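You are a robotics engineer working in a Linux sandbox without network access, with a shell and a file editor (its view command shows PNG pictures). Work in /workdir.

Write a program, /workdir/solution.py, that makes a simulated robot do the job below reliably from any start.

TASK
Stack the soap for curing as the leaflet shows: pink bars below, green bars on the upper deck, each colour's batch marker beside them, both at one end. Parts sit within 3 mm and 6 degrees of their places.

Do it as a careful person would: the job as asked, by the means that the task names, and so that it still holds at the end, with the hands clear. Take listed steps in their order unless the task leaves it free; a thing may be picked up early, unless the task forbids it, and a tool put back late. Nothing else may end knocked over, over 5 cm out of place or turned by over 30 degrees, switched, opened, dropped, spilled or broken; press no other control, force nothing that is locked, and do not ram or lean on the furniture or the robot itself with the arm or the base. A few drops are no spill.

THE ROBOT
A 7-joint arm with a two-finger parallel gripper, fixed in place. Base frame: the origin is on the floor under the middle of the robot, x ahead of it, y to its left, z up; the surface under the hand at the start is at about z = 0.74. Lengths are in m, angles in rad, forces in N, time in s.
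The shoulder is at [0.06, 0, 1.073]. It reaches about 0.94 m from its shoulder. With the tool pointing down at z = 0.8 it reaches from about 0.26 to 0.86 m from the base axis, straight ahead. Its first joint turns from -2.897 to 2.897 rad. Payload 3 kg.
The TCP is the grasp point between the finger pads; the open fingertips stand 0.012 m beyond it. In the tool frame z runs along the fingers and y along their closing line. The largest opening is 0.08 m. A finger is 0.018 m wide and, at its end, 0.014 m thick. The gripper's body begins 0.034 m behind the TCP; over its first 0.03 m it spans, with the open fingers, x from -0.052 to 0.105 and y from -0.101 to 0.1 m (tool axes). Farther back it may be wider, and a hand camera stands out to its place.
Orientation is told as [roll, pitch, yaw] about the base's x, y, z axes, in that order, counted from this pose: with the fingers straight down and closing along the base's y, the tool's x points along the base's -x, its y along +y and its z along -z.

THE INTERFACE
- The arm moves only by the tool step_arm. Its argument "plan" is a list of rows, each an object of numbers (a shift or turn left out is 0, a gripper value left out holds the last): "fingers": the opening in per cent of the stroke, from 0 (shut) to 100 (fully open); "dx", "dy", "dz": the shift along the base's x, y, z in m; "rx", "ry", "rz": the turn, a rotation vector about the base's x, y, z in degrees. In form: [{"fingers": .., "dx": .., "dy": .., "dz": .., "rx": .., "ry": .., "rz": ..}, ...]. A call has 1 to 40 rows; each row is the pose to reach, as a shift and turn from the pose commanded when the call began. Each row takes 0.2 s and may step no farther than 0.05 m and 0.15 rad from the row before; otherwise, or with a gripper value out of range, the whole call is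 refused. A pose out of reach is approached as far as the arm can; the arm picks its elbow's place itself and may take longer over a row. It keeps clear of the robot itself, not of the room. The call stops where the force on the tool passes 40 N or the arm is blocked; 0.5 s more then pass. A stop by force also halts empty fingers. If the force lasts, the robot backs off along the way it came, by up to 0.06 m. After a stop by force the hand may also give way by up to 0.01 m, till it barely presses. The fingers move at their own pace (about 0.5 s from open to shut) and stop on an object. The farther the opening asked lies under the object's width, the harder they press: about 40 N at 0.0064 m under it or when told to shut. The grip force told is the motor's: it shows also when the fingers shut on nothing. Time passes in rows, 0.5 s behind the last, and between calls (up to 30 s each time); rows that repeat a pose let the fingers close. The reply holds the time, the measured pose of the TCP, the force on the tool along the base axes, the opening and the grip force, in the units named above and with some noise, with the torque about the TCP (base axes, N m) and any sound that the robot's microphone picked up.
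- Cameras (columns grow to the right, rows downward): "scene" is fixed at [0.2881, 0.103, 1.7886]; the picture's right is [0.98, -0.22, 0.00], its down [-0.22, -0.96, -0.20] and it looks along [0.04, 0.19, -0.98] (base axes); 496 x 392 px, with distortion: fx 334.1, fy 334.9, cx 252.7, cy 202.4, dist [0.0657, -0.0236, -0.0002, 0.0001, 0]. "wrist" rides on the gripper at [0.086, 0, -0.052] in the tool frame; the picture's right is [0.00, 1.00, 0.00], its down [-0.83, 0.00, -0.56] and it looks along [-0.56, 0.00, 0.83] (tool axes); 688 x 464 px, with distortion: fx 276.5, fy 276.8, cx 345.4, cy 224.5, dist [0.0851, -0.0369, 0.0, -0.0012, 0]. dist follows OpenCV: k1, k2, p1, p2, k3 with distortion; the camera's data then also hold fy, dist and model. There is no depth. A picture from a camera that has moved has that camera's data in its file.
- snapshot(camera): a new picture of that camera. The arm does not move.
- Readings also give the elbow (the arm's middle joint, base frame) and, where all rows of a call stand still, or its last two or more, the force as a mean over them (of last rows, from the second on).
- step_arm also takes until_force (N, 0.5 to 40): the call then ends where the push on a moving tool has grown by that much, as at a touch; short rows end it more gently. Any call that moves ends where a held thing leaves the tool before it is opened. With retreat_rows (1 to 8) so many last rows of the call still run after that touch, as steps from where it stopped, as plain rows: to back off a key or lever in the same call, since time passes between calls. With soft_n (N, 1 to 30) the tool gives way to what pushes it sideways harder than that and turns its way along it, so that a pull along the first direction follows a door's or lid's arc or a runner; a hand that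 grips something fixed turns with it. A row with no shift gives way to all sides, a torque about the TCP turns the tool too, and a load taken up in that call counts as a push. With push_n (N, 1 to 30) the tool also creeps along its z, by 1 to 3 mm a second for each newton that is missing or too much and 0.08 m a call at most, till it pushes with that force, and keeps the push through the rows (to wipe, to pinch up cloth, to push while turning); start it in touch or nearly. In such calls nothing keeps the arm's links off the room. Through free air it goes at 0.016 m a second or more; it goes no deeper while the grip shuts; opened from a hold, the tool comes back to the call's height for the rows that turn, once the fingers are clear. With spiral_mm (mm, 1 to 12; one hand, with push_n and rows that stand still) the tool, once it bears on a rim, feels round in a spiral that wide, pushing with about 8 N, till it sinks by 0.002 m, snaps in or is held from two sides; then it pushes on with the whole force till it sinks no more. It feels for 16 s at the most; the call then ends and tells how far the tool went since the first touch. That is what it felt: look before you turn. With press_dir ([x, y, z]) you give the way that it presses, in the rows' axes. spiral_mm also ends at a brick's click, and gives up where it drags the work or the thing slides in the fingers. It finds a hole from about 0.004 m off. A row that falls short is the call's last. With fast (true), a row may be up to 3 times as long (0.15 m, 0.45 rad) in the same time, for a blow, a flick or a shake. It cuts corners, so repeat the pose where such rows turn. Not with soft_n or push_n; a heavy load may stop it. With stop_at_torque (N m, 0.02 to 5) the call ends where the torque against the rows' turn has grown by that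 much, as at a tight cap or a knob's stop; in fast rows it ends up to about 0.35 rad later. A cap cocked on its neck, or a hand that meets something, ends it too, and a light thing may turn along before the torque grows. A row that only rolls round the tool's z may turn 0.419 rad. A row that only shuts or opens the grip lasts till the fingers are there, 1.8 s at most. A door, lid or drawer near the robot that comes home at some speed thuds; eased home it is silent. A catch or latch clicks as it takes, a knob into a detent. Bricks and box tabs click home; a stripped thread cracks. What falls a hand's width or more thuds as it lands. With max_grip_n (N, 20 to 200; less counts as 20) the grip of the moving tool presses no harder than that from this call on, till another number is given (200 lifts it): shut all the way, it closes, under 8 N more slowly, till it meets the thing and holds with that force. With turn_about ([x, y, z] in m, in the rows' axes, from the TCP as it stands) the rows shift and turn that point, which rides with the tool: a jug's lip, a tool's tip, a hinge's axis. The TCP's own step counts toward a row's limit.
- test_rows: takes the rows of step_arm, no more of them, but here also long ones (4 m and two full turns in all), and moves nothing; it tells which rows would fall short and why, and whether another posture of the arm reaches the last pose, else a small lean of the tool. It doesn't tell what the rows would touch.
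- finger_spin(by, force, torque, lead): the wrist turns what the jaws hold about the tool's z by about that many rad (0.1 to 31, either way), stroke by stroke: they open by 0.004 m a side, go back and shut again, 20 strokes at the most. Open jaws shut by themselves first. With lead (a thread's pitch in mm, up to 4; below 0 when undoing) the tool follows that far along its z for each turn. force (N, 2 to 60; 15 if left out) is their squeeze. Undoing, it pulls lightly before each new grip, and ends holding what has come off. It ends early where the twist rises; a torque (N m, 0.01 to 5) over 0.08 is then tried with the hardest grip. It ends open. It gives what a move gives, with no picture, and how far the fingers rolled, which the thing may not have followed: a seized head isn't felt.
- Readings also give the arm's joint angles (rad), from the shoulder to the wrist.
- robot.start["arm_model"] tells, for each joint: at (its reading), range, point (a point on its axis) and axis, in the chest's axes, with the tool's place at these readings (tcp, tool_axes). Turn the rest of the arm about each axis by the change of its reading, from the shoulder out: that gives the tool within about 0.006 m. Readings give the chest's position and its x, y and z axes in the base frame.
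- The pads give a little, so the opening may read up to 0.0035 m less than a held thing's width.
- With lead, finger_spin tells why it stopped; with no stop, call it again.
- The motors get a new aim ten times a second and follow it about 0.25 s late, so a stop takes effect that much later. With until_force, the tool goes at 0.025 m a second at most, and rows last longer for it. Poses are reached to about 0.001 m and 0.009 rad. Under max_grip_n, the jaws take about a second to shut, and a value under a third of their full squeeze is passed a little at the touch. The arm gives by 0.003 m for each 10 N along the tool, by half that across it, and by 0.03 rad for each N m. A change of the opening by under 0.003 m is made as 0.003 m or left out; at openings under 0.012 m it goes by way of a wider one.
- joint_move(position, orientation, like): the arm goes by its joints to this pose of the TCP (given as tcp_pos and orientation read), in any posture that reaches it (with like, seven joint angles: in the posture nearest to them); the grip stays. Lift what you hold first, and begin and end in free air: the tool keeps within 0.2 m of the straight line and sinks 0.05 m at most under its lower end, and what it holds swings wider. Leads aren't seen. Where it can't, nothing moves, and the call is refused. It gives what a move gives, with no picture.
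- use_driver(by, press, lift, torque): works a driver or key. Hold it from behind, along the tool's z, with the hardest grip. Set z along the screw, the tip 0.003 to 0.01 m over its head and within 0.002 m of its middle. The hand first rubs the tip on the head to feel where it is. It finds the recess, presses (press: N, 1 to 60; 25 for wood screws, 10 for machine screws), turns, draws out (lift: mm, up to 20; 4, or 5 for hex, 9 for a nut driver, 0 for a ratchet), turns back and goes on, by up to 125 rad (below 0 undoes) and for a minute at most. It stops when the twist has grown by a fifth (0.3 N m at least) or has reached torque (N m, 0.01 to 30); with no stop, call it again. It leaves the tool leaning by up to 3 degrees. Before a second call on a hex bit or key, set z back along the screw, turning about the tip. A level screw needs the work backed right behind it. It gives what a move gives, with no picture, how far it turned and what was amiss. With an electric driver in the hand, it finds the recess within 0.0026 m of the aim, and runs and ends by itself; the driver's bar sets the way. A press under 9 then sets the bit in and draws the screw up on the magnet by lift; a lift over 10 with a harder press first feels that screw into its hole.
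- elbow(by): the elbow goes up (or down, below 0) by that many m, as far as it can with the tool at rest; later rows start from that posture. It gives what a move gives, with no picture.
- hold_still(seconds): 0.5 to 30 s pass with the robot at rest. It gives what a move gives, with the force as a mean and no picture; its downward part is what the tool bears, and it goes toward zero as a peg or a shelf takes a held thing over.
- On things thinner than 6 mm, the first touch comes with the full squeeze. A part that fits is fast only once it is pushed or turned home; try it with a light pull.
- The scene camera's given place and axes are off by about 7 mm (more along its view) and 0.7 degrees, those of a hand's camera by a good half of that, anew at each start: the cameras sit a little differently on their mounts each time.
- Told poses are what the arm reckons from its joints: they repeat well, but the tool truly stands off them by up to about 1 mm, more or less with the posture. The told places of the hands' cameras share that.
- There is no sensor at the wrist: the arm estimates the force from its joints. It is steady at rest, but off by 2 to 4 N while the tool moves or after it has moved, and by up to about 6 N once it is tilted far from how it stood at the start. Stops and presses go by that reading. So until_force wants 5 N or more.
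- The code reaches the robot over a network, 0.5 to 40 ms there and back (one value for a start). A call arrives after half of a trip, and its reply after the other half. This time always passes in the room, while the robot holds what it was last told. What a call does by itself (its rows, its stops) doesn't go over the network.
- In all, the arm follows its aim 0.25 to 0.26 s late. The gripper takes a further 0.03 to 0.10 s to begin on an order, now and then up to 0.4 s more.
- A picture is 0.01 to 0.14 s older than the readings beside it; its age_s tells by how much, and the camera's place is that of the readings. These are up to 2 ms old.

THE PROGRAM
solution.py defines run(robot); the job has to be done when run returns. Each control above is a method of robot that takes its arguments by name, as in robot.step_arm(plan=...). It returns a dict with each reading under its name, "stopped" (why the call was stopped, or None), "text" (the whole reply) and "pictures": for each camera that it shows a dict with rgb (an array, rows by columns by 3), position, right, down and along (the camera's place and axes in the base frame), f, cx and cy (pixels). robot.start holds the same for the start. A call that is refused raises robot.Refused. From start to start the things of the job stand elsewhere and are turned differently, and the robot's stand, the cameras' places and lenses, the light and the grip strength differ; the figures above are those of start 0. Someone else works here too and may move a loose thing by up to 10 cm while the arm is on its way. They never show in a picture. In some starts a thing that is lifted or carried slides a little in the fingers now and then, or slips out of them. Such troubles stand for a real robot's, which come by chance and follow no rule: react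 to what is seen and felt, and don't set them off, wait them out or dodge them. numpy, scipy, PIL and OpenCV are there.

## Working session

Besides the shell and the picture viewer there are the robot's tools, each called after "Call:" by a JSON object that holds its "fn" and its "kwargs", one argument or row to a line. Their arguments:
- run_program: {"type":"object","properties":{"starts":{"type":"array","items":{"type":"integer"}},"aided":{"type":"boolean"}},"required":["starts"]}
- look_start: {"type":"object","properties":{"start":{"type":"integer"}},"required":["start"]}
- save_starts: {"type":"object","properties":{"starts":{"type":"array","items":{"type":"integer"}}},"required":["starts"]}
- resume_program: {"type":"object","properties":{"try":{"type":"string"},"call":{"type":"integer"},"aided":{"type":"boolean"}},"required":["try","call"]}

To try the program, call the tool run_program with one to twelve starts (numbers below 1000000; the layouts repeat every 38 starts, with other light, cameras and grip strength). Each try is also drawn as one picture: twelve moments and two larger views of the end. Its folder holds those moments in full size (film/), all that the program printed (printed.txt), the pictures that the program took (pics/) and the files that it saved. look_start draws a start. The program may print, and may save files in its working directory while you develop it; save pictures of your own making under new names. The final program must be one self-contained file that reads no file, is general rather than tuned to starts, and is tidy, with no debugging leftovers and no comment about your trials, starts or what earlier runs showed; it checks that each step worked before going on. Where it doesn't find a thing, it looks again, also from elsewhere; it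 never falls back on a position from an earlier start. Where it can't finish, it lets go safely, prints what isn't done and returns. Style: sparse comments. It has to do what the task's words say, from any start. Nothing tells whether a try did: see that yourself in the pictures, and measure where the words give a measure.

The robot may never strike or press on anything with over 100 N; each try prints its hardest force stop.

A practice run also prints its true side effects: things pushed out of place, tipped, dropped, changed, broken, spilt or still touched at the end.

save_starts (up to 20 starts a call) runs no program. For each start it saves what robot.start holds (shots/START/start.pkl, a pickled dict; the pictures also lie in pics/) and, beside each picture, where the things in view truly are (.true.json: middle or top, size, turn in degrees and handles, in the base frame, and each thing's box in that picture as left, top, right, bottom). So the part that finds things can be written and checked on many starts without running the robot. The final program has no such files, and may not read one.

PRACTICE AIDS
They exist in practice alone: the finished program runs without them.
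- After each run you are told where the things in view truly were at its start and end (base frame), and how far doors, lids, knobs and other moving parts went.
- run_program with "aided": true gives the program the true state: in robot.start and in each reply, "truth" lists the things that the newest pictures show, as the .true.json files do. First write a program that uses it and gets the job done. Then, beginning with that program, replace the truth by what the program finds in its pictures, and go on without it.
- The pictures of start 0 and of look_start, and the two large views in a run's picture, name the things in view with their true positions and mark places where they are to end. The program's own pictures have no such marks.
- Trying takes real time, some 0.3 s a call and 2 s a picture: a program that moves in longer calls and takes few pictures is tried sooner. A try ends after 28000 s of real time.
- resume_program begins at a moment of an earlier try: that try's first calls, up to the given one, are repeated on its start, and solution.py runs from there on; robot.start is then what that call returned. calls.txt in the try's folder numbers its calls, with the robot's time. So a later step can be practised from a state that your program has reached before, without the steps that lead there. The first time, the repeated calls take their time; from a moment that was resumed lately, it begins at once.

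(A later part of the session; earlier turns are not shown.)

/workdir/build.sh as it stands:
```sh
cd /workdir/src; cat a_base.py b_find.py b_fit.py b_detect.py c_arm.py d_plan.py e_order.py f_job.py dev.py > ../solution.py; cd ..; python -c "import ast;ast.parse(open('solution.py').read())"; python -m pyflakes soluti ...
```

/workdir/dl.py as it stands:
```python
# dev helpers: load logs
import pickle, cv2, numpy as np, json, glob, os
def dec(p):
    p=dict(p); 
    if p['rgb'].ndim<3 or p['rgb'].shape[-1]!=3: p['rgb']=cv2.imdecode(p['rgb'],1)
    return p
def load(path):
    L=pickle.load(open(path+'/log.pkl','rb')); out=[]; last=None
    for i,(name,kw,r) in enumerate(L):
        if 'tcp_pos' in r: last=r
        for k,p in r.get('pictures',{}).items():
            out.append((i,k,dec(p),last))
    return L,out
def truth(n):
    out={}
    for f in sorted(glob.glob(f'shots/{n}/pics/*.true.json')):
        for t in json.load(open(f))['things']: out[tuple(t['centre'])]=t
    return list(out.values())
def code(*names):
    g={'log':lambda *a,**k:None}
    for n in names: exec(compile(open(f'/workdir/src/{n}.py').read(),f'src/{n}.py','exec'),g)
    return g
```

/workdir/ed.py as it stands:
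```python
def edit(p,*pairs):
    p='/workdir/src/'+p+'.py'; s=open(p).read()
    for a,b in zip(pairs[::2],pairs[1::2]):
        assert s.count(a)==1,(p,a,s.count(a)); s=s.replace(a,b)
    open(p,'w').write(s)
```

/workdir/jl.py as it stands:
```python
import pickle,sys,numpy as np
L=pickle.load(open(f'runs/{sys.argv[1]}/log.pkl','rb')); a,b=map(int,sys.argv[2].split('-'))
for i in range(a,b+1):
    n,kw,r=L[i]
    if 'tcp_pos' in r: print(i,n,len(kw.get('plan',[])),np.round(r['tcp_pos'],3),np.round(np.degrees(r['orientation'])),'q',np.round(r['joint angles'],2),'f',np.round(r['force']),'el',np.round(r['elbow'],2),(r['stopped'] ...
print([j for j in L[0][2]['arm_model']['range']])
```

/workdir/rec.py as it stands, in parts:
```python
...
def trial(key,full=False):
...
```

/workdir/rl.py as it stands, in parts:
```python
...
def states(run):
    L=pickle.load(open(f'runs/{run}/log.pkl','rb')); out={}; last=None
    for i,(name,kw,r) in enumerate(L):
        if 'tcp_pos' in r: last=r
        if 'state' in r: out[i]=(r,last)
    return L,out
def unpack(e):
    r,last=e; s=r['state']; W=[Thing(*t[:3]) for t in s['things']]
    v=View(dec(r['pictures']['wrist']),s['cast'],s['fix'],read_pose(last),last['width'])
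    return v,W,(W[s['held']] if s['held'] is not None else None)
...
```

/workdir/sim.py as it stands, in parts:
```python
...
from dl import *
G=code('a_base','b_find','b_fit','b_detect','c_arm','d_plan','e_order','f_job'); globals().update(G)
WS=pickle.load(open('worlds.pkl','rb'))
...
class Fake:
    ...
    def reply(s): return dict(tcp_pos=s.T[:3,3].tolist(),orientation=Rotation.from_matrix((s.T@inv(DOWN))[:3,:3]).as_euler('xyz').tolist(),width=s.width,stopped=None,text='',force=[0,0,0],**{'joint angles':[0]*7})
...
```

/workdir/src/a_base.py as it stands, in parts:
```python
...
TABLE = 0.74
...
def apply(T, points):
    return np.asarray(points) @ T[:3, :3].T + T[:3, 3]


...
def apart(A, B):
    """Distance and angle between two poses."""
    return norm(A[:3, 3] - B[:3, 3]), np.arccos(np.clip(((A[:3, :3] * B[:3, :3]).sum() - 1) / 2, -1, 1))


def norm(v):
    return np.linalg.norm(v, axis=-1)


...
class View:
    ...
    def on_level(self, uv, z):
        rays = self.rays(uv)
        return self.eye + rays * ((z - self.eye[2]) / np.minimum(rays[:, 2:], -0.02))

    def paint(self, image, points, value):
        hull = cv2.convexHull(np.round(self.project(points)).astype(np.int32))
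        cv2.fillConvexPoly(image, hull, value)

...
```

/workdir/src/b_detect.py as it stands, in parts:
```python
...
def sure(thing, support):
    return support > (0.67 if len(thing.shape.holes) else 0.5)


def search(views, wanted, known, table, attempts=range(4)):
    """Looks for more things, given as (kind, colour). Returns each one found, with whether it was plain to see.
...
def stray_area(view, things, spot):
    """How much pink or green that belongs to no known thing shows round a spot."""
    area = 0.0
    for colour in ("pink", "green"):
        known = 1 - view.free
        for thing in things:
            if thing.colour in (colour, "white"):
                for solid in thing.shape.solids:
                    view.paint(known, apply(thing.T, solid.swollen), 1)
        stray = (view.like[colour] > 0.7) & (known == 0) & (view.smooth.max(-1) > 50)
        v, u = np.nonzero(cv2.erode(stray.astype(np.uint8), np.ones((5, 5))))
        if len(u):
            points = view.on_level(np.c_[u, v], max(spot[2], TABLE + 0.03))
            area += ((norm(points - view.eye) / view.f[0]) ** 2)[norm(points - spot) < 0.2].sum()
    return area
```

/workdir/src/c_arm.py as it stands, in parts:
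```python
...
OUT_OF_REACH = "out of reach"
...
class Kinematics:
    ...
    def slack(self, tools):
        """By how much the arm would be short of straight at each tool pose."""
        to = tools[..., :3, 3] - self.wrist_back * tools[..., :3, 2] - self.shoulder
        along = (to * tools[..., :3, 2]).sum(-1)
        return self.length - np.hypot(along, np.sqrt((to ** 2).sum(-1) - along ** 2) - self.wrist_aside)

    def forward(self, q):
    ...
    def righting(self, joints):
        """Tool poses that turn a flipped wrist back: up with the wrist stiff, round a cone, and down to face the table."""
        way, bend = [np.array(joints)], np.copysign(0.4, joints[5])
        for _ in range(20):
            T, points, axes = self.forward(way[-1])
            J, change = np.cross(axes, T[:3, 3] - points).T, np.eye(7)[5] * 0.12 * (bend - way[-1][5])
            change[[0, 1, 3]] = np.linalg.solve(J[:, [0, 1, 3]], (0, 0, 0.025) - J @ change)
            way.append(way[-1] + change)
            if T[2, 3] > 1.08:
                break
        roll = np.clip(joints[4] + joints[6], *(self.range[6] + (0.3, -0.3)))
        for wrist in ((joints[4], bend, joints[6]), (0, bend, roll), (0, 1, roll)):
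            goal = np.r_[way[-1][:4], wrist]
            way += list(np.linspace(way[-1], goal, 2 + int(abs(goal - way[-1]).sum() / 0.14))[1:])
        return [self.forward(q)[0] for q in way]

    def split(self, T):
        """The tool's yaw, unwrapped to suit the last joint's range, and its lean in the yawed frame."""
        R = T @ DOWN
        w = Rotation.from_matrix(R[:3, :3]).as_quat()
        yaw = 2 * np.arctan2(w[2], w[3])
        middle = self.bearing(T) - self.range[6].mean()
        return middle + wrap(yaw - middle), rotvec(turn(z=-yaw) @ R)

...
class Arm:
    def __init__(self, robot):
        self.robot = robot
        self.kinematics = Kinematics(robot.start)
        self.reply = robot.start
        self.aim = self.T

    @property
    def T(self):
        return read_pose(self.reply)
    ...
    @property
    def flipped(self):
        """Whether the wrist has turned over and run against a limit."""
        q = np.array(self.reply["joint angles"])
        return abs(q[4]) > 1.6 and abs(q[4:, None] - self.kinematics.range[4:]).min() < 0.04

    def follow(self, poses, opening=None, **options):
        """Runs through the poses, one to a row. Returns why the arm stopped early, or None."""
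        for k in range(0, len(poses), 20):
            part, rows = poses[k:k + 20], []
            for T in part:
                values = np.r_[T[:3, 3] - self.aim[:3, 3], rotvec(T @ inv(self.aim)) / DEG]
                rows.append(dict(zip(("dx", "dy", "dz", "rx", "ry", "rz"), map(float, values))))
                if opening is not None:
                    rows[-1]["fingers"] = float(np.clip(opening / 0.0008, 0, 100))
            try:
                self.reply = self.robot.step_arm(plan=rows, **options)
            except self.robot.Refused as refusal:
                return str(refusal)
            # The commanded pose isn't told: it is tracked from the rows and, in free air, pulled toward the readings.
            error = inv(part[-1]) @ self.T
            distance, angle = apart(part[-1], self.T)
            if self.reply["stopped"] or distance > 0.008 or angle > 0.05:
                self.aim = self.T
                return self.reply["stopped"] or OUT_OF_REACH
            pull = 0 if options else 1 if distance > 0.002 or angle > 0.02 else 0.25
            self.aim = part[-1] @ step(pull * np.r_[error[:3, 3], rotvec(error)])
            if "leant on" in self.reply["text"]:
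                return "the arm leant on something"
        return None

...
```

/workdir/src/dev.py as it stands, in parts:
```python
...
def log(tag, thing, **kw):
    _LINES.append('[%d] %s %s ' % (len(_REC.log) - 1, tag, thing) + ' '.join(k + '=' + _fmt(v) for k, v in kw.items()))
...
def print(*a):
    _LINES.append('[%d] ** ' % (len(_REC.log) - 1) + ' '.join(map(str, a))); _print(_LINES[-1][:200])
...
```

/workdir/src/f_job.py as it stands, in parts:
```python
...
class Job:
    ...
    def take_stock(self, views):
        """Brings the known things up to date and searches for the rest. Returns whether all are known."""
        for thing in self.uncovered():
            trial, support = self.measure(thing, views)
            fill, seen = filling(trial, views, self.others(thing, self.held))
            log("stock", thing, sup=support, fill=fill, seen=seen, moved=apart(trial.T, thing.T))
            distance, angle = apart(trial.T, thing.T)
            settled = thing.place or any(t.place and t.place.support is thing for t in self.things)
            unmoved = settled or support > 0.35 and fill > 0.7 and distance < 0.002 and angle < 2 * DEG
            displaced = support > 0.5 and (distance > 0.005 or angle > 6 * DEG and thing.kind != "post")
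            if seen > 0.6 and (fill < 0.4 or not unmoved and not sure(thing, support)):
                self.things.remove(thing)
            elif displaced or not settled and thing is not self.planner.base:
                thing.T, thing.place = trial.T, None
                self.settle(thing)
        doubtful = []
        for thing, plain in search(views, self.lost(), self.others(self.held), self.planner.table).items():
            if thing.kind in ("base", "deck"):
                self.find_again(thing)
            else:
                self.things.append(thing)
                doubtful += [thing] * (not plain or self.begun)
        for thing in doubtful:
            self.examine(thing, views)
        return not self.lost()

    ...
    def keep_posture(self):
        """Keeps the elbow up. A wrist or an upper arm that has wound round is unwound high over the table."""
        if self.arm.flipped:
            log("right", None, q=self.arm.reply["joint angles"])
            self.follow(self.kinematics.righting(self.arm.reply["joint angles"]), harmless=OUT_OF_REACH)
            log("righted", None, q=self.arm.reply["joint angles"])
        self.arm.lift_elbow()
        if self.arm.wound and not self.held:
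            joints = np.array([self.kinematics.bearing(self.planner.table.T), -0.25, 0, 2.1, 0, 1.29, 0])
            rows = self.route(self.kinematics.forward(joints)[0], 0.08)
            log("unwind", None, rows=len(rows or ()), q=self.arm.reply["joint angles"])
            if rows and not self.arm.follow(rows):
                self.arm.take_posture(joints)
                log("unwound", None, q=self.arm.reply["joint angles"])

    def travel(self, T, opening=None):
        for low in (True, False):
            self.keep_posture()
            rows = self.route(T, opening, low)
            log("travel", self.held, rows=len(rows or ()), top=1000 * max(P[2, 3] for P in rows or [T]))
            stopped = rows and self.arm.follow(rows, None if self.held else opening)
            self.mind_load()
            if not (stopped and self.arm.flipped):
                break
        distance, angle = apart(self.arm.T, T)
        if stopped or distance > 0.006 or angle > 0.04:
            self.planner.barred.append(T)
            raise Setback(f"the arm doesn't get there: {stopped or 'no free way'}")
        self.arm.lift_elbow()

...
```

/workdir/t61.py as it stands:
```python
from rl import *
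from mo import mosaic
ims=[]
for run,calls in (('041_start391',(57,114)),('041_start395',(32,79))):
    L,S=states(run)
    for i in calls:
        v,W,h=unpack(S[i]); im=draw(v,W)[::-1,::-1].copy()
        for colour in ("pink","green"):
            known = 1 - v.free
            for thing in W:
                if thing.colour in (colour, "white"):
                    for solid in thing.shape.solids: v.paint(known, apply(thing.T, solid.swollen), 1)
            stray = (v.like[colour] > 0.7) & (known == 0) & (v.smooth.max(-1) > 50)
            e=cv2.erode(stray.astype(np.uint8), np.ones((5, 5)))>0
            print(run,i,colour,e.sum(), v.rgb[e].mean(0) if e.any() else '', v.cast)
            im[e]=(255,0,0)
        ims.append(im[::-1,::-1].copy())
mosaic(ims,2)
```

View /workdir/v/a.png

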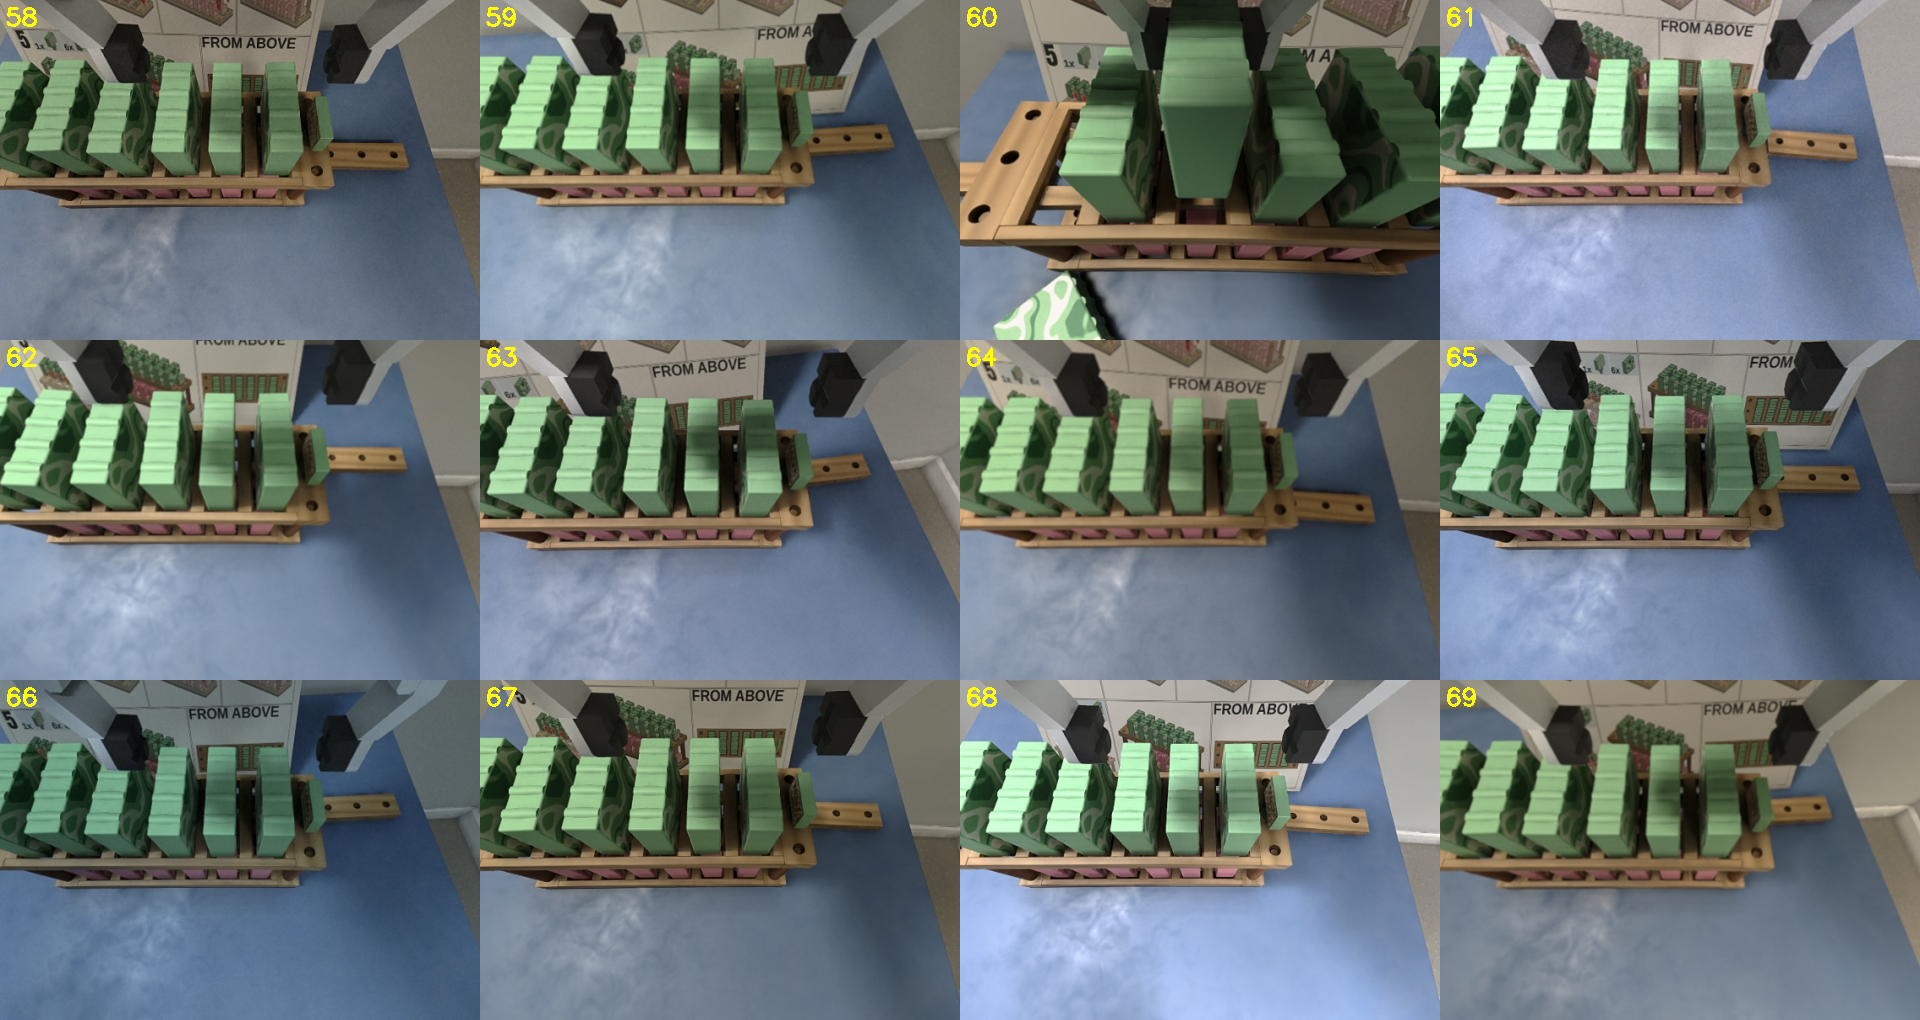

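```bash
cd /workdir; export OMP_NUM_THREADS=1; sed -i "s/, v.cast)/, S[i][0]['state']['cast'])/" t61.py; python t61.py; grep -n "class View" -A62 src/a_base.py | sed -n 1,75p; grep -n "def colour_cast" -A14 src/a_base.py; grep -n "def likenesses" -A25 src/a_base.py
```

```text
041_start391 57 pink 360 [85.58333333 54.96944444 54.17222222] [ 0.04282665 -0.06249475]
041_start391 57 green 0  [ 0.04282665 -0.06249475]
041_start391 114 pink 387 [86.34883721 55.74160207 55.02325581] [ 0.04282665 -0.06249475]
041_start391 114 green 0  [ 0.04282665 -0.06249475]
041_start395 32 pink 652 [73.38190184 53.49539877 46.79141104] [ 0.05227184 -0.12245274]
041_start395 32 green 0  [ 0.05227184 -0.12245274]
041_start395 79 pink 679 [66.45360825 47.98821797 41.33431517] [ 0.05227184 -0.12245274]
041_start395 79 green 0  [ 0.05227184 -0.12245274]
346:class View:
347-    """A picture with its camera model, the likeness of each pixel to each colour, and the fingers in it."""
348-
349-    # hue and half its width in degrees, and the saturations between which the likeness rises
350-    COLOURS = {"pink": (14, 32, 0.09, 0.19), "green": (-140, 38, 0.07, 0.16), "blue": (128, 30, 0.07, 0.16),
351-               "wood": (-57, 22, 0.15, 0.26), "brown": (-43, 19, 0.24, 0.36)}
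352-
353-    def __init__(self, picture, cast, fix=np.eye(4), tool=None, opening=None):
354-        self.rgb = picture["rgb"]
355-        self.smooth = cv2.GaussianBlur(self.rgb, (0, 0), 0.6)
356-        u, _, vt = np.linalg.svd(np.array([picture["right"], picture["down"], picture["along"]]).T)
357-        self.told = shift(*picture["position"])
358-        self.told[:3, :3] = u @ vt
359-        self.T = self.told @ fix
360-        self.f = np.array([picture["f"], picture.get("fy", picture["f"])])
361-        self.c = np.array([picture["cx"], picture["cy"]])
362-        self.dist = np.array(picture.get("dist", np.zeros(5)), float)
363-        self.size = np.array(self.rgb.shape[1::-1])
364-        self.tool, self.opening = tool, opening
365-        raw = chroma(self.rgb)
366-        self.like = self.classify(raw - cast, self.COLOURS)
367-        self.like["brown"] *= ramp((raw - cast) @ np.float32([1, 0.55]), 0.08, 0.14)
368-        # Overexposure washes out both the colour and the cast.
369-        glare = ramp(self.smooth.max(-1).astype(np.float32), 200, 232)
370-        for name, like in self.classify(2.2 * raw, ("pink", "green")).items():
371-            self.like[name] = np.maximum(self.like[name], glare * like)
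372-        coloured = np.max([self.like[name] for name in ("pink", "green", "wood")], 0)
373-        self.like["glare"] = ramp(np.sort(self.smooth)[..., 1].astype(np.float32), 232, 246) * (1 - coloured)
374-        self.like["white"] = ramp(norm(raw - cast), 0.2, 0.11) * ramp(self.smooth[..., 1].astype(np.float32), 25, 45)
375-        self.like["dark"] = ramp(self.smooth.max(-1).astype(np.float32), 42, 26) * (1 - self.like["blue"])
376-        self.frame = np.ones(self.rgb.shape[:2], np.uint8)
377-        self.frame[-16:] = tool is None
378-        self.free = self.frame.copy()
379-        if tool is not None:
380-            for solid in finger_solids(opening):
381-                self.paint(self.free, apply(tool, solid.corners), 0)
382-
383-    def classify(self, c, names):
384-        hue, saturation = np.degrees(np.arctan2(c[..., 1], c[..., 0])), norm(c)
385-        return {name: ramp(abs((hue - h + 180) % 360 - 180), w + 6, w - 6) * ramp(saturation, low, high)
386-                for name in names for h, w, low, high in [self.COLOURS[name]]}
387-
388-    @property
389-    def eye(self):
390-        return self.T[:3, 3]
391-
392-    def project(self, points):
393-        q = (np.asarray(points) - self.eye) @ self.T[:3, :3]
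394-        z = np.maximum(q[..., 2], 1e-4)
395-        x, y = q[..., 0] / z, q[..., 1] / z
396-        r = np.minimum(x * x + y * y, 2.6)
397-        k1, k2, p1, p2, k3 = self.dist
398-        g = 1 + r * (k1 + r * (k2 + r * k3))
399-        xc, yc = np.clip(x, -2, 2), np.clip(y, -2, 2)
400-        u = x * g + 2 * p1 * xc * yc + p2 * (r + 2 * xc * xc)
401-        v = y * g + p1 * (r + 2 * yc * yc) + 2 * p2 * xc * yc
402-        return np.clip(np.stack([u, v], -1) * self.f + self.c, -2e4, 2e4)
403-
404-    def rays(self, uv):
405-        camera = np.array([[self.f[0], 0, self.c[0]], [0, self.f[1], self.c[1]], [0, 0, 1]])
406-        xy = cv2.undistortPoints(np.array(uv, float).reshape(-1, 1, 2), camera, self.dist)[:, 0]
407-        return np.c_[xy, np.ones(len(xy))] @ self.T[:3, :3].T
408-
338:def colour_cast(picture):
339-    values = chroma(picture["rgb"])[picture["rgb"][..., 1] > 50]
340-    cast = np.array([0.03, -0.08])
341-    for reach in (0.16, 0.1):
342-        cast = np.median(np.vstack([values[norm(values - cast) < reach], cast]), 0)
343-    return cast.astype(np.float32)
344-
345-
346-class View:
347-    """A picture with its camera model, the likeness of each pixel to each colour, and the fingers in it."""
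348-
349-    # hue and half its width in degrees, and the saturations between which the likeness rises
350-    COLOURS = {"pink": (14, 32, 0.09, 0.19), "green": (-140, 38, 0.07, 0.16), "blue": (128, 30, 0.07, 0.16),
351-               "wood": (-57, 22, 0.15, 0.26), "brown": (-43, 19, 0.24, 0.36)}
352-
```

View /workdir/v/a.png

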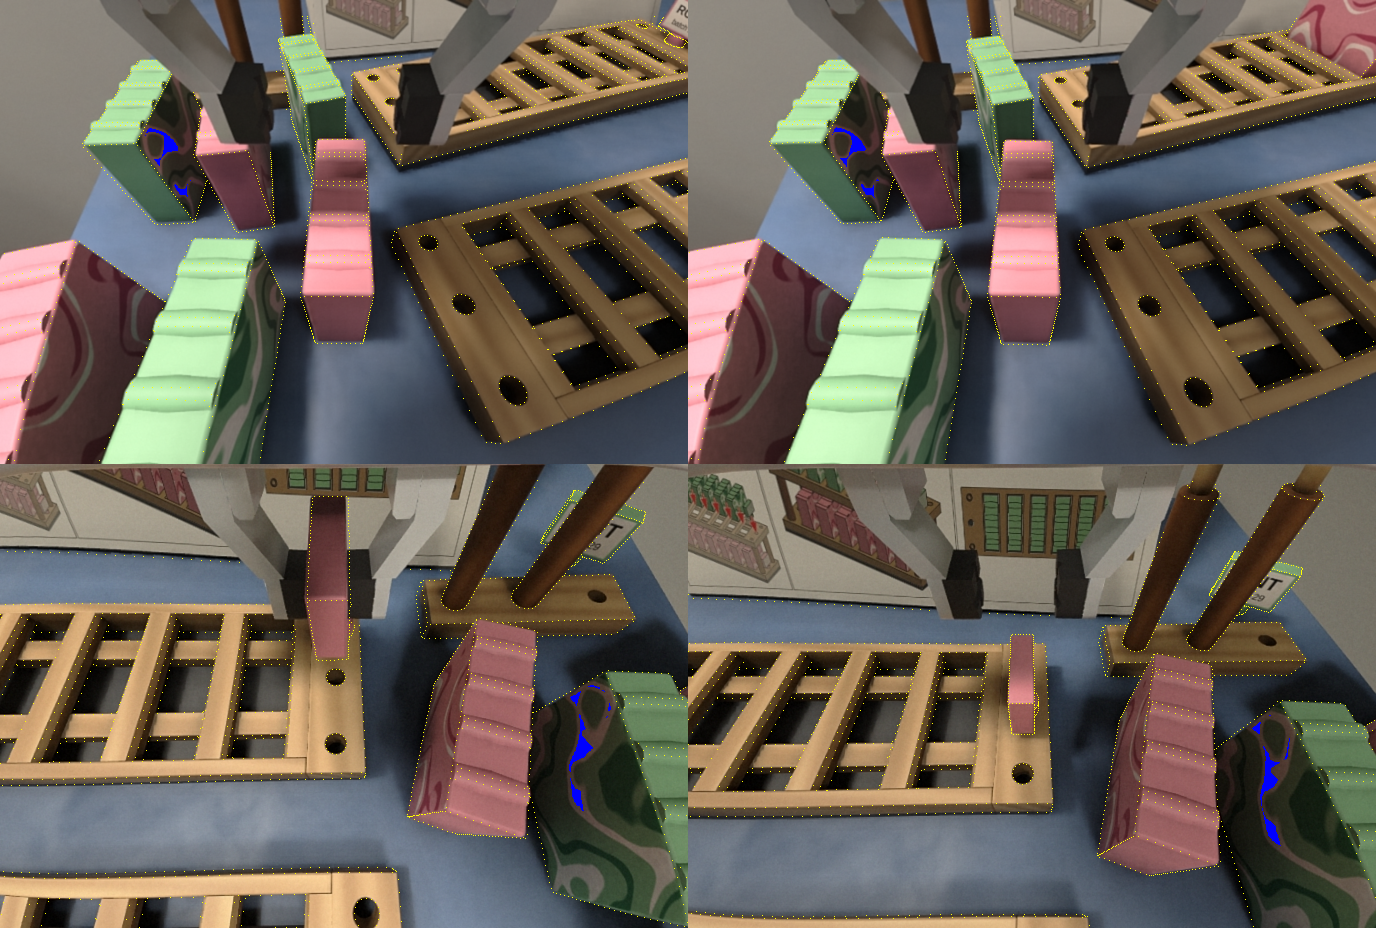

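```bash
cd /workdir; export OMP_NUM_THREADS=1; awk -F'[][]' '$2>=20 && $2<=100' runs/041_start390/log.txt | grep -v "stock\|offer" | cut -c1-170 | head -50; echo; awk -F'[][]' '$2>=165 && $2<=205' runs/041_start393/log.txt | grep -v "stock\|offer" | cut -c1-170; python jl.py 041_start393 170-173 | cut -c1-200
```

```text
[21] MOVE pink marker cost=10.66 to=('marker', 'pink')
[21] travel None rows=22 top=1011.68
[24] locate pink marker kept=0.21 best=0.68 moved=2.5mm/1.0°
[26] grip pink marker width=11.50 off=(0.3 0.2 0.1) r=(-0.2 0.1 0.2) lean=33.93 at=(0.0 19.0 43.0)
[27] travel pink marker rows=29 top=868.16
[31] load pink marker first=0.38 sup=0.91 gain=115.53 d=(-5.1 0.8 0.5) r=(0.1 -13.0 0.5) n=128
[31] locate base kept=0.64 best=0.71 moved=0.4mm/0.1°
[31] ** Setback: the pink marker has turned in the fingers.
[31] MOVE pink marker cost=8.19 to=('marker', 'pink')
[32] travel pink marker rows=7 top=844.84
[35] load pink marker first=0.38 sup=0.94 gain=118.23 d=(-5.2 0.8 4.5) r=(0.2 -16.4 1.5) n=128
[35] locate base kept=0.63 best=0.71 moved=0.5mm/0.1°
[37] down pink marker off=(-1.9 0.2 -18.4) r=(0.2 0.1 0.1) touched=True short=12.18 f=(-0.7 0.5 1.5)
[38] load pink marker first=0.45 sup=0.90 gain=94.59 d=(-4.5 0.5 2.1) r=(0.1 -12.7 0.7) n=128
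[41] down pink marker off=(-2.5 0.1 -17.9) r=(-0.3 0.1 -0.2) touched=True short=14.87 f=(-0.9 0.7 1.0)
[42] load pink marker first=0.39 sup=0.82 gain=98.76 d=(-3.4 0.7 6.9) r=(0.1 -20.9 0.4) n=128
[45] down pink marker off=(0.5 0.4 -17.4) r=(0.2 -0.0 0.1) touched=True short=12.46 f=(-1.0 2.7 2.2)
[46] load pink marker first=0.33 sup=0.84 gain=115.77 d=(-3.7 0.6 6.6) r=(0.1 -19.6 0.5) n=128
[49] down pink marker off=(-0.6 -0.1 -17.9) r=(-0.2 -0.3 0.2) touched=True short=13.03 f=(1.6 0.6 3.7)
[50] load pink marker first=0.41 sup=0.99 gain=114.88 d=(-6.8 1.1 6.6) r=(0.0 -17.8 1.1) n=368
[53] down pink marker off=(0.3 0.3 -17.4) r=(-0.0 0.2 -0.1) touched=True short=12.37 f=(2.7 0.7 3.1)
[54] load pink marker first=0.52 sup=0.87 gain=56.68 d=(-4.9 0.6 1.9) r=(0.0 -12.3 0.7) n=128
[57] down pink marker off=(-2.3 0.6 -18.4) r=(0.2 0.2 -0.1) touched=True short=15.19 f=(0.5 0.7 3.5)
[58] load pink marker first=0.40 sup=0.95 gain=110.11 d=(-5.3 0.7 4.2) r=(0.1 -16.4 0.8) n=128
[61] down pink marker off=(-1.5 -0.2 -17.7) r=(-0.1 -0.4 0.1) touched=True short=13.67 f=(2.6 -1.3 2.7)
[62] load pink marker first=0.39 sup=0.95 gain=118.75 d=(-5.0 0.6 5.6) r=(0.1 -17.3 0.8) n=128
[65] down pink marker off=(0.0 0.2 -18.2) r=(0.0 -0.0 -0.1) touched=True short=12.72 f=(0.3 1.7 1.8)
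[66] load pink marker first=0.51 sup=0.95 gain=72.46 d=(-5.1 0.7 5.3) r=(0.1 -17.4 0.9) n=368
[68] ** Setback: the pink marker doesn't go in.
[68] MOVE pink marker cost=9.26 to=table
[68] travel pink marker rows=14 top=846.44
[72] down pink marker off=(-1.8 0.2 -32.1) r=(0.1 -0.1 0.2) touched=True short=0.25 f=(2.0 2.3 2.0)
[82] examined pink marker n=4 at=(603.1 -237.9 765.5) z=(0.0 0.0 1.0)
[82] MOVE pink marker cost=0.57 to=('marker', 'pink')
[83] travel None rows=29 top=903.67
[87] locate pink marker kept=0.87 best=0.88 moved=0.0mm/0.5°
[89] grip pink marker width=11.50 off=(-0.0 -0.2 -0.1) r=(0.1 -0.0 0.1) lean=0.00 at=(0.0 0.0 43.0)
[91] travel pink marker rows=15 top=842.90
[93] load pink marker first=0.92 sup=1.00 gain=31.16 d=(-0.0 0.0 -0.0) r=(0.0 -0.0 0.0) n=128
[93] locate base kept=0.58 best=0.70 moved=0.5mm/0.0°
[95] down pink marker off=(0.5 0.3 -18.2) r=(0.0 -0.2 0.2) touched=True short=0.00 f=(1.9 -0.1 3.0)
[98] put pink marker sup=0.82 d=(0.5 -0.5 0.0) r=(0.0 0.0 -0.2)
[98] MOVE pink bar cost=0.77 to=('bar', 'pink')
[98] travel None rows=8 top=852.50

[165] down post off=(0.3 -0.2 -17.8) r=(0.1 -0.2 0.2) touched=True short=-0.10 f=(-0.9 -1.1 -0.4)
[168] put post sup=0.87 d=(-0.9 -0.4 0.0) r=(0.0 0.0 0.5)
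[168] MOVE deck cost=1.69 to=('deck', 'wood')
[168] travel None rows=13 top=925.02
[170] locate deck kept=0.72 best=0.74 moved=0.2mm/0.0°
[172] ** Setback: the hand met something on its way down to the deck.
[190] MOVE deck cost=1.69 to=('deck', 'wood')
[190] travel None rows=12 top=1011.66
[192] locate deck kept=0.64 best=0.69 moved=0.3mm/0.0°
[194] grip deck width=15.80 off=(-0.5 -0.2 0.1) r=(-0.1 -0.0 -0.1) lean=0.00 at=(0.0 0.0 -4.2)
[195] travel deck rows=16 top=921.90
[197] load deck first=0.41 sup=0.43 gain=82.48 d=(0.0 -0.0 -0.0) r=(-0.0 -0.0 0.0) n=128
[199] down deck off=(-0.3 0.1 -18.3) r=(-0.0 -0.1 -0.1) touched=True short=0.10 f=(0.0 -0.3 -1.8)
[202] put deck sup=0.65 d=(0.4 -0.1 0.0) r=(0.0 0.0 -0.0)
[202] MOVE green marker cost=2.55 to=('marker', 'green')
[202] travel None rows=21 top=1001.92
[205] locate green marker kept=0.65 best=0.78 moved=0.6mm/0.4°
171 step_arm 4 [0.332 0.214 0.762] [ 0.  0. 47.] q [ 0.73  0.29 -0.01  2.83  0.2   0.03 -0.3 ] f [ 0. -1. -2.] el [0.19 0.11 1.35] stopped in row 3: the force on 
172 step_arm 4 [0.332 0.213 0.822] [ 0.  0. 47.] q [ 0.84  0.04 -0.16  2.88  0.04  0.23 -0.18] f [-0.  1. -2.] el [0.13 0.06 1.39]  
173 step_arm 4 [0.332 0.213 0.87 ] [ 0.  0. 47.] q [ 0.81 -0.16 -0.16  2.89 -0.06  0.41 -0.11] f [-1. -1. -1.] el [0.09 0.01 1.4 ]  
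[[-2.86234, 2.86234], [-1.72788, 1.72788], [-2.86234, 2.86234], [0.10472, 3.03687], [-2.86234, 2.86234], [-0.57596, 3.12414], [-3.64774, 2.07694]]
```

```bash
cd /workdir; export OMP_NUM_THREADS=1; cp -r src src_041; grep -h "stock" runs/0[34]*/log.txt | python -c "
import sys,re,numpy as np
R=[]
for l in sys.stdin:
    m=re.search(r'stock (.*) sup=(\S+) fill=(\S+) seen=(\S+) moved=(\S+)mm/(\S+)°',l)
    if m: R.append((m[1].split()[-1],*map(float,m.groups()[1:])))
for k in ('deck','base','holder','bar','marker','post'):
    A=np.array([r[1:] for r in R if r[0]==k]); A=A[A[:,2]>0.6]
    still=A[(A[:,3]<2)&((A[:,4]<2)|(k=='post'))]
    print(k,len(A),len(still),'sup',np.percentile(still[:,0],[0,1,5,50]).round(2),'fill',np.percentile(still[:,1],[0,1,5,50]).round(2))
    print('   ',still[(still[:,0]+still[:,1]<1.3)][:12,:3].tolist())
"
```

```text
deck 293 291 sup [0.1  0.12 0.61 0.76] fill [0.32 0.39 0.72 0.87]
    [[0.11, 0.32, 5.63], [0.12, 0.44, 4.75], [0.13, 0.62, 4.47], [0.17, 0.7, 6.15], [0.14, 0.71, 5.51], [0.14, 0.74, 5.46], [0.13, 0.65, 5.9], [0.48, 0.78, 3.27], [0.47, 0.78, 3.27], [0.11, 0.4, 4.97], [0.1, 0.33, 4.81], [0.12, 0.34, 4.89]]
base 303 302 sup [0.63 0.64 0.7  0.79] fill [0.7  0.76 0.77 0.91]
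    []
holder 472 463 sup [0.11 0.54 0.61 0.74] fill [0.15 0.74 0.86 0.93]
    [[0.49, 0.68, 3.48], [0.11, 0.15, 4.49]]
bar 2431 2344 sup [0.03 0.58 0.64 0.75] fill [0.01 0.79 0.83 0.95]
    [[0.5, 0.62, 3.25], [0.54, 0.64, 2.47], [0.17, 0.95, 4.29], [0.03, 0.01, 8.01], [0.55, 0.6, 2.59], [0.04, 0.07, 2.58], [0.07, 0.45, 3.75], [0.03, 0.01, 8.02]]
marker 349 330 sup [0.   0.36 0.5  0.77] fill [0.   0.55 0.75 0.87]
    [[0.19, 0.53, 3.55], [0.34, 0.77, 5.0], [0.65, 0.62, 3.5], [0.0, 0.0, 4.79], [0.04, 0.07, 4.19]]
post 726 724 sup [0.06 0.7  0.77 0.89] fill [0.06 0.73 0.75 0.88]
    [[0.08, 0.16, 3.19], [0.06, 0.06, 4.51]]
```

```bash
cd /workdir; export OMP_NUM_THREADS=1; python - <<'E'
from ed import edit
edit('c_arm','''        self.aim = self.T

    @property
    def T(self):''','''        self.aim, self.fell_short = self.T, False

    @property
    def T(self):''',
'''    def flipped(self):
        """Whether the wrist has turned over and run against a limit."""
        q = np.array(self.reply["joint angles"])
        return abs(q[4]) > 1.6 and abs(q[4:, None] - self.kinematics.range[4:]).min() < 0.04
''','''    def cramped(self):
        """Whether the last move fell short with the wrist at or near a limit."""
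        q = np.array(self.reply["joint angles"])
        return self.fell_short and not self.wound and abs(q[4:, None] - self.kinematics.range[4:]).min() < 0.5
''',
'''            distance, angle = apart(part[-1], self.T)
''','''            distance, angle = apart(part[-1], self.T)
            self.fell_short = OUT_OF_REACH in self.reply["text"] and (distance > 0.008 or angle > 0.05)
''',
'Tool poses that turn a flipped wrist back','Tool poses that free a cramped wrist')
edit('f_job','''        """Keeps the elbow up. A wrist or an upper arm that has wound round is unwound high over the table."""
        if self.arm.flipped:''','''        """Keeps the elbow up. A cramped wrist or a wound upper arm is set right high over the table."""
        if self.arm.cramped:''',
'if not (stopped and self.arm.flipped):','if not (stopped and self.arm.cramped):',
'''            distance, angle = apart(trial.T, thing.T)
            settled =''','''            if seen < 0.6:
                continue
            distance, angle = apart(trial.T, thing.T)
            settled =''',
'support > 0.35 and fill > 0.7 and distance','support > max(0.35, 1.05 - fill) and distance',
'if seen > 0.6 and (fill < 0.4 or not unmoved and not sure(thing, support)):','if fill < 0.4 or not unmoved and not sure(thing, support):')
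edit('b_detect','''    area = 0.0
    for colour in ("pink", "green"):
        known = 1 - view.free
        for thing in things:
            if thing.colour in (colour, "white"):
                for solid in thing.shape.solids:
                    view.paint(known, apply(thing.T, solid.swollen), 1)
        stray = (view.like[colour] > 0.7) & (known == 0) & (view.smooth.max(-1) > 50)
        v, u = np.nonzero(cv2.erode(stray.astype(np.uint8), np.ones((5, 5))))
        if len(u):
            points = view.on_level(np.c_[u, v], max(spot[2], TABLE + 0.03))
            area += ((norm(points - view.eye) / view.f[0]) ** 2)[norm(points - spot) < 0.2].sum()
    return area''','''    stray = view.free * (np.maximum(view.like["pink"], view.like["green"]) > 0.7) * (view.smooth.max(-1) > 50)
    for thing in things:
        if thing.colour in ("pink", "green", "white"):
            for solid in thing.shape.solids:
                view.paint(stray, apply(thing.T, solid.swollen), 0)
    v, u = np.nonzero(cv2.erode(stray, np.ones((5, 5))))
    if not len(u):
        return 0.0
    points = view.on_level(np.c_[u, v], max(spot[2], TABLE + 0.03))
    return ((norm(points - view.eye) / view.f[0]) ** 2)[norm(points - spot) < 0.2].sum()''')
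E
grep -n "flipped" src/*.py sim.py phys.py rec.py; python - <<'E'
import pickle
for run,i in (('033_start22',8),('041_start386',150),('041_start386',151)):
    L=pickle.load(open(f'/workdir/runs/{run}/log.pkl','rb')); print(L[i][2]['text'][-330:-130])
E
grep -n "\*\*" runs/041_start386/log.txt; cat > t62.py <<'E'
from rl import *
import glob
for run in sorted(glob.glob('runs/041*')):
    L,S=states(run[5:]); a=[]
    for i in list(S)[9::3]:
        v,W,h=unpack(S[i])
        if len(W)<23: continue
        a.append((round(1e4*stray_area(v,W,v.on_level(np.array([[344.,200]]),0.77)[0]),1),i))
    print(run,len(a),sorted(a)[-3:])
E
python t62.py
```

```text
bow: [0.06, 0.265, 1.2641]
out of reach, approached as far as the arm can: row 6 (row 6: joint 5, 6 at its end (1 is at the shoulder); short by 0.028 m and 0.017 rad)
joints allow a turn about the too
elbow: [0.1461, 0.212, 1.3059]
out of reach, approached as far as the arm can: row 3 (row 3: joint 6 at its end (1 is at the shoulder); short by 0.005 m and 0.017 rad)
joints allow a turn about the to

elbow: [0.143, 0.216, 1.3031]
out of reach, approached as far as the arm can: row 5 (row 5: joint 6 at its end (1 is at the shoulder); short by 0.003 m and 0.017 rad)
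joints allow a turn about the to
201:[331] ** The stack is complete.
runs/041_start386 23 [(0.0, 301), (0.0, 314), (0.0, 327)]
runs/041_start387 20 [(0.0, 237), (0.0, 251), (0.0, 266)]
runs/041_start388 21 [(0.0, 277), (0.0, 291), (0.0, 304)]
runs/041_start389 13 [(0.0, 154), (0.0, 169), (0.0, 178)]
runs/041_start390 25 [(0.0, 303), (0.0, 316), (0.0, 328)]
runs/041_start391 40 [(0.0, 507), (0.0, 521), (0.0, 535)]
runs/041_start392 24 [(0.0, 315), (0.0, 329), (np.float64(0.1), 104)]
runs/041_start393 23 [(0.0, 273), (0.0, 286), (0.0, 299)]
runs/041_start394 27 [(0.0, 371), (0.0, 384), (0.0, 396)]
runs/041_start395 36 [(0.0, 415), (0.0, 430), (np.float64(0.1), 203)]
runs/041_start396 24 [(0.0, 295), (0.0, 308), (0.0, 323)]
runs/041_start397 25 [(0.0, 348), (0.0, 364), (0.0, 376)]
```

```bash
cd /workdir; export OMP_NUM_THREADS=1; python - <<'E'
from ed import edit
edit('c_arm','''            self.fell_short = OUT_OF_REACH in self.reply["text"] and (distance > 0.008 or angle > 0.05)
            if self.reply["stopped"] or distance > 0.008 or angle > 0.05:
''','''            missed = distance > 0.008 or angle > 0.05
            self.fell_short = missed and OUT_OF_REACH in self.reply["text"]
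            if missed or self.reply["stopped"]:
''')
E
python - <<'E'
from rl import *
for run,calls in (('041_start391',(57,114)),('041_start395',(32,79))):
    L,S=states(run)
    for i in calls:
        v,W,h=unpack(S[i]); spot=v.on_level(np.array([[344.,200]]),0.77)[0]
        near=sorted([t for t in W if t.kind=='bar'],key=lambda t:norm(t.centre-spot))[:3]
        print(run,i,1e4*stray_area(v,W,spot),[round(1e4*stray_area(v,[t for t in W if t is not n],spot),1) for n in near])
E
python mkres.py 041_start389 149
```

```text
041_start391 57 0.0 [np.float64(28.6), np.float64(41.1), np.float64(15.0)]
041_start391 114 0.0 [np.float64(28.3), np.float64(41.5), np.float64(15.2)]
041_start395 32 0.0 [np.float64(63.2), np.float64(43.9), 0.0]
041_start395 79 0.0 [np.float64(64.8), np.float64(30.4), 0.0]
state from call 149
```

Call:
{"fn": "resume_program", "kwargs": {
  "try": "041_start389",
  "call": 149
}}

```text
start 389: the program ran to its end; ended at 573 s after 198 calls; force stops 0; side effects: none; picture: runs/042_start389/film.png
truly, at the start (base frame, m): rack base middle [0.349, 0.525, 0.754], turned -2.0 degrees; upper deck middle [0.352, 0.366, 0.749], turned 2.0 degrees; rack post middle [0.118, 0.599, 0.804], turned 90.0 degrees; rack post middle [0.07, 0.599, 0.804], turned 90.0 degrees; rack post middle [0.572, 0.599, 0.804], turned 90.0 degrees; rack post middle [0.62, 0.599, 0.804], turned 90.0 degrees; pink soap bar middle [0.12, 0.354, 0.773], turned 87.0 degrees; pink soap bar middle [0.003, 0.347, 0.773], turned 91.0 degrees; pink soap bar middle [0.63, 0.339, 0.773], turned 78.0 degrees; pink soap bar middle [0.076, 0.527, 0.773], turned 89.0 degrees; pink soap bar middle [0.565, 0.513, 0.773], turned 83.0 degrees; pink soap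 bar middle [0.684, 0.481, 0.773], turned 97.0 degrees; pink batch marker middle [0.009, 0.77, 0.765], turned 39.0 degrees; green soap bar middle [0.058, 0.378, 0.773], turned 87.0 degrees; green soap bar middle [0.567, 0.358, 0.773], turned 88.0 degrees; green soap bar middle [0.713, 0.371, 0.773], turned 73.0 degrees
truly, at the end (base frame, m): rack base middle [0.349, 0.525, 0.754], turned -2.0 degrees; upper deck middle [0.349, 0.525, 0.872], turned -2.0 degrees; rack post middle [0.193, 0.569, 0.815], turned 49.0 degrees; rack post middle [0.19, 0.489, 0.815], turned 83.0 degrees; rack post middle [0.504, 0.481, 0.815], turned 90.0 degrees; pink soap bar middle [0.373, 0.524, 0.793], turned 90.0 degrees; pink soap bar middle [0.326, 0.524, 0.793], turned 88.0 degrees; pink soap bar middle [0.281, 0.527, 0.793], turned 89.0 degrees; pink soap bar middle [0.465, 0.521, 0.793], turned 89.0 degrees; pink soap bar middle [0.234, 0.528, 0.793], turned 88.0 degrees; pink soap bar middle [0.417, 0.523, 0.793], turned 88.0 degrees; green soap bar middle [0.281, 0.528, 0.906], turned 90.0 degrees; green soap bar middle [0.374, 0.524, 0.906], turned 88.0 degrees; green soap bar middle [0.418, 0.525, 0.906], turned 88.0 degrees; green soap bar middle [0.234, 0.529, 0.906], turned 88.0 degrees; green soap bar middle [0.326, 0.526, 0.906], turned 89.0 degrees
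[198] ** The stack is complete.
199 calls, 44 pictures, 666 s, cpu 33 s
```

```bash
cd /workdir; head -14 runs/042_start389/log.txt | cut -c1-170; python jl.py 042_start389 9-16 | cut -c1-170
```

```text
[1] MOVE green marker cost=6.25 to=holder
[2] travel None rows=32 top=915.20
[6] locate green marker kept=0.37 best=0.82 moved=1.7mm/0.1°
[8] grip green marker width=11.50 off=(-0.2 -0.0 0.4) r=(-0.2 -0.1 0.1) lean=35.79 at=(0.0 0.0 43.0)
[9] travel green marker rows=31 top=866.19
[11] right None q=(2.1 0.5 -0.3 2.4 0.9 -0.4 -3.2)
[13] righted None q=(1.5 -0.2 0.2 2.6 0.1 1.0 -2.5)
[13] travel green marker rows=12 top=957.15
[16] load green marker first=1.03 sup=1.03 gain=0.00 d=(-0.0 -0.0 0.0) r=(-0.0 -0.0 0.0) n=128
[16] locate holder kept=0.48 best=0.66 moved=3.1mm/0.7°
[18] down green marker off=(10.7 0.2 -14.4) r=(0.0 -0.1 -0.0) touched=True short=0.40 f=(3.6 -1.3 1.1)
[21] put green marker sup=0.87 d=(0.0 -0.5 0.0) r=(0.0 0.0 -0.6)
[21] MOVE green bar cost=1.31 to=table
[21] travel None rows=29 top=902.50
9 step_arm 2 [0.675 0.641 0.808] [  10.   35. -114.] q [ 0.64  1.4   0.36  0.73 -0.48  0.43 -3.28] f [ 3. -0. -0.] el [0.3  0.22 1.05]  
10 step_arm 20 [0.179 0.579 0.866] [  -0.   35. -120.] q [ 2.07  0.54 -0.75  2.37 -0.46 -0.24 -2.22] f [ 2.  0. -0.] el [0.01 0.21 1.31]  
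11 step_arm 11 [0.08  0.537 0.829] [  -0.   35. -120.] q [ 2.09  0.54 -0.3   2.43  0.88 -0.37 -3.23] f [ 2. -1.  1.] el [-0.03  0.21  1.3 ]  
12 step_arm 20 [0.032 0.55  1.16 ] [ -54.   41. -153.] q [ 2.28 -0.26 -0.47  2.58  0.66 -0.42 -3.02] f [ 1.  1. -0.] el [0.09 0.02 1.4 ]  
13 step_arm 17 [-0.02   0.359  0.958] [   7.  -13. -124.] q [ 1.54 -0.24  0.22  2.61  0.13  1.02 -2.46] f [-2. -0. -0.] el [0.04 0.   1.4 ]  
14 step_arm 12 [0.023 0.599 0.832] [   0.   35. -120.] q [ 1.55  0.48  0.04  2.12 -1.6   0.32 -1.09] f [ 3. -1.  0.] el [0.06 0.22 1.31]  
15 elbow 0 [0.023 0.599 0.832] [   0.   35. -120.] q [ 1.55  0.48  0.04  2.12 -1.6   0.32 -1.09] f [ 3. -0.  0.] el [0.06 0.22 1.31]  
[[-2.86234, 2.86234], [-1.72788, 1.72788], [-2.86234, 2.86234], [0.10472, 3.03687], [-2.86234, 2.86234], [-0.57596, 3.12414], [-3.64774, 2.07694]]
```

```bash
cd /workdir; export OMP_NUM_THREADS=1; python - <<'E'
from ed import edit
edit('c_arm','''        roll = np.clip(joints[4] + joints[6], *(self.range[6] + (0.3, -0.3)))
        for wrist in ((joints[4], bend, joints[6]), (0, bend, roll), (0, 1, roll)):
            goal = np.r_[way[-1][:4], wrist]
            way += list(np.linspace(way[-1], goal, 2 + int(abs(goal - way[-1]).sum() / 0.14))[1:])
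''','''        roll = np.clip(joints[4] + joints[6], *(self.range[6] + (0.3, -0.3)))
        for goal in ((joints[4], bend, joints[6]), (0, bend, roll), (0, 1, roll)):
            for wrist in np.linspace(way[-1][4:], goal, 2 + int(abs(goal - way[-1][4:]).sum() / 0.11))[1:]:
                q = np.r_[way[-1][:4], wrist]
                q[1] -= np.clip(2 * (1.1 - self.forward(q)[0][2, 3]), 0, 0.035)
                way.append(q)
''')
E
python - <<'E'
from rl import *
import pickle
Q=[o for o in pickle.load(open('/tmp/q.pkl','rb')) if o[2]=='step_arm']
L=pickle.load(open('runs/041_start389/log.pkl','rb')); K=Kinematics(L[0][2])
sel=[o for o in Q if abs(o[3][2])<1.3 and abs(np.array(o[3])[4:,None]-K.range[4:]).min()<0.5]
print(len(sel)); res=[]
for o in sel[::4]:
    W=K.righting(o[3]); d=np.array([apart(a,b) for a,b in zip(W,W[1:])]); z=np.array([T[2,3] for T in W]); k=np.argmax(z>1.08)
    res.append((d[:,0].max(),d[:,1].max(),z[k:].min(),len(W),np.degrees(np.arccos(-W[-1][2,2])),K.slack(W[-1]),norm(W[-1][:2,3])))
    if d[:,0].max()>0.05 or d[:,1].max()>0.15: print(o[0],o[1],np.round(o[3],2),d.max(0).round(3))
res=np.array(res); print(np.percentile(res,[0,1,50,99,100],axis=0).round(3))
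E
```

```text
1048
020_start130 141 [ 0.98  0.97 -1.12  2.5   2.56  0.64 -1.77] [0.037 0.392]
020_start130 150 [ 0.96  0.93 -1.09  2.51  2.6   0.62 -1.79] [0.034 0.356]
020_start130 230 [ 0.94  0.94 -1.09  2.4   2.37  0.54 -1.56] [0.028 0.249]
020_start130 243 [ 0.96  0.96 -1.08  2.42  2.59  0.54 -1.72] [0.03  0.276]
020_start130 248 [ 0.98  1.   -1.08  2.44  2.66  0.58 -1.75] [0.031 0.303]
023_start130 55 [ 2.01  1.46 -1.1   2.83 -0.1  -0.43 -1.2 ] [0.035 0.268]
023_start130 61 [ 1.82  1.2  -0.85  2.78  0.71 -0.52 -2.  ] [0.86  3.079]
031_start194 739 [-0.09  0.48  0.04  1.77 -0.04  1.6  -3.15] [0.025 0.154]
032_start24 422 [-0.3   0.74  0.58  2.76 -0.86 -0.55 -0.65] [0.026 0.165]
038_start66 127 [ 0.11  0.62  0.8   2.38 -2.56  0.    1.56] [0.027 0.222]
038_start66 132 [ 0.06  0.67  0.82  2.4  -2.46  0.04  1.41] [0.028 0.242]
038_start66 137 [ 0.05  0.72  0.82  2.39 -2.48  0.06  1.38] [0.028 0.242]
041_start394 330 [-0.75  0.39  0.85  2.62 -1.63  0.29  1.61] [0.027 0.192]
[[2.5000e-02 7.2000e-02 9.7500e-01 1.5000e+01 4.1160e+00 4.3000e-02
  1.5300e-01]
 [2.5000e-02 7.9000e-02 9.9700e-01 1.5610e+01 4.9920e+00 4.5000e-02
  2.7000e-01]
 [2.5000e-02 1.0000e-01 1.0870e+00 2.6000e+01 1.0720e+01 2.8600e-01
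  5.2200e-01]
 [3.4000e-02 3.2400e-01 1.1570e+00 7.6390e+01 5.1989e+01 5.6600e-01
  8.4700e-01]
 [8.6000e-01 3.0790e+00 1.3070e+00 7.8000e+01 1.3653e+02 6.4400e-01
  8.5600e-01]]
```

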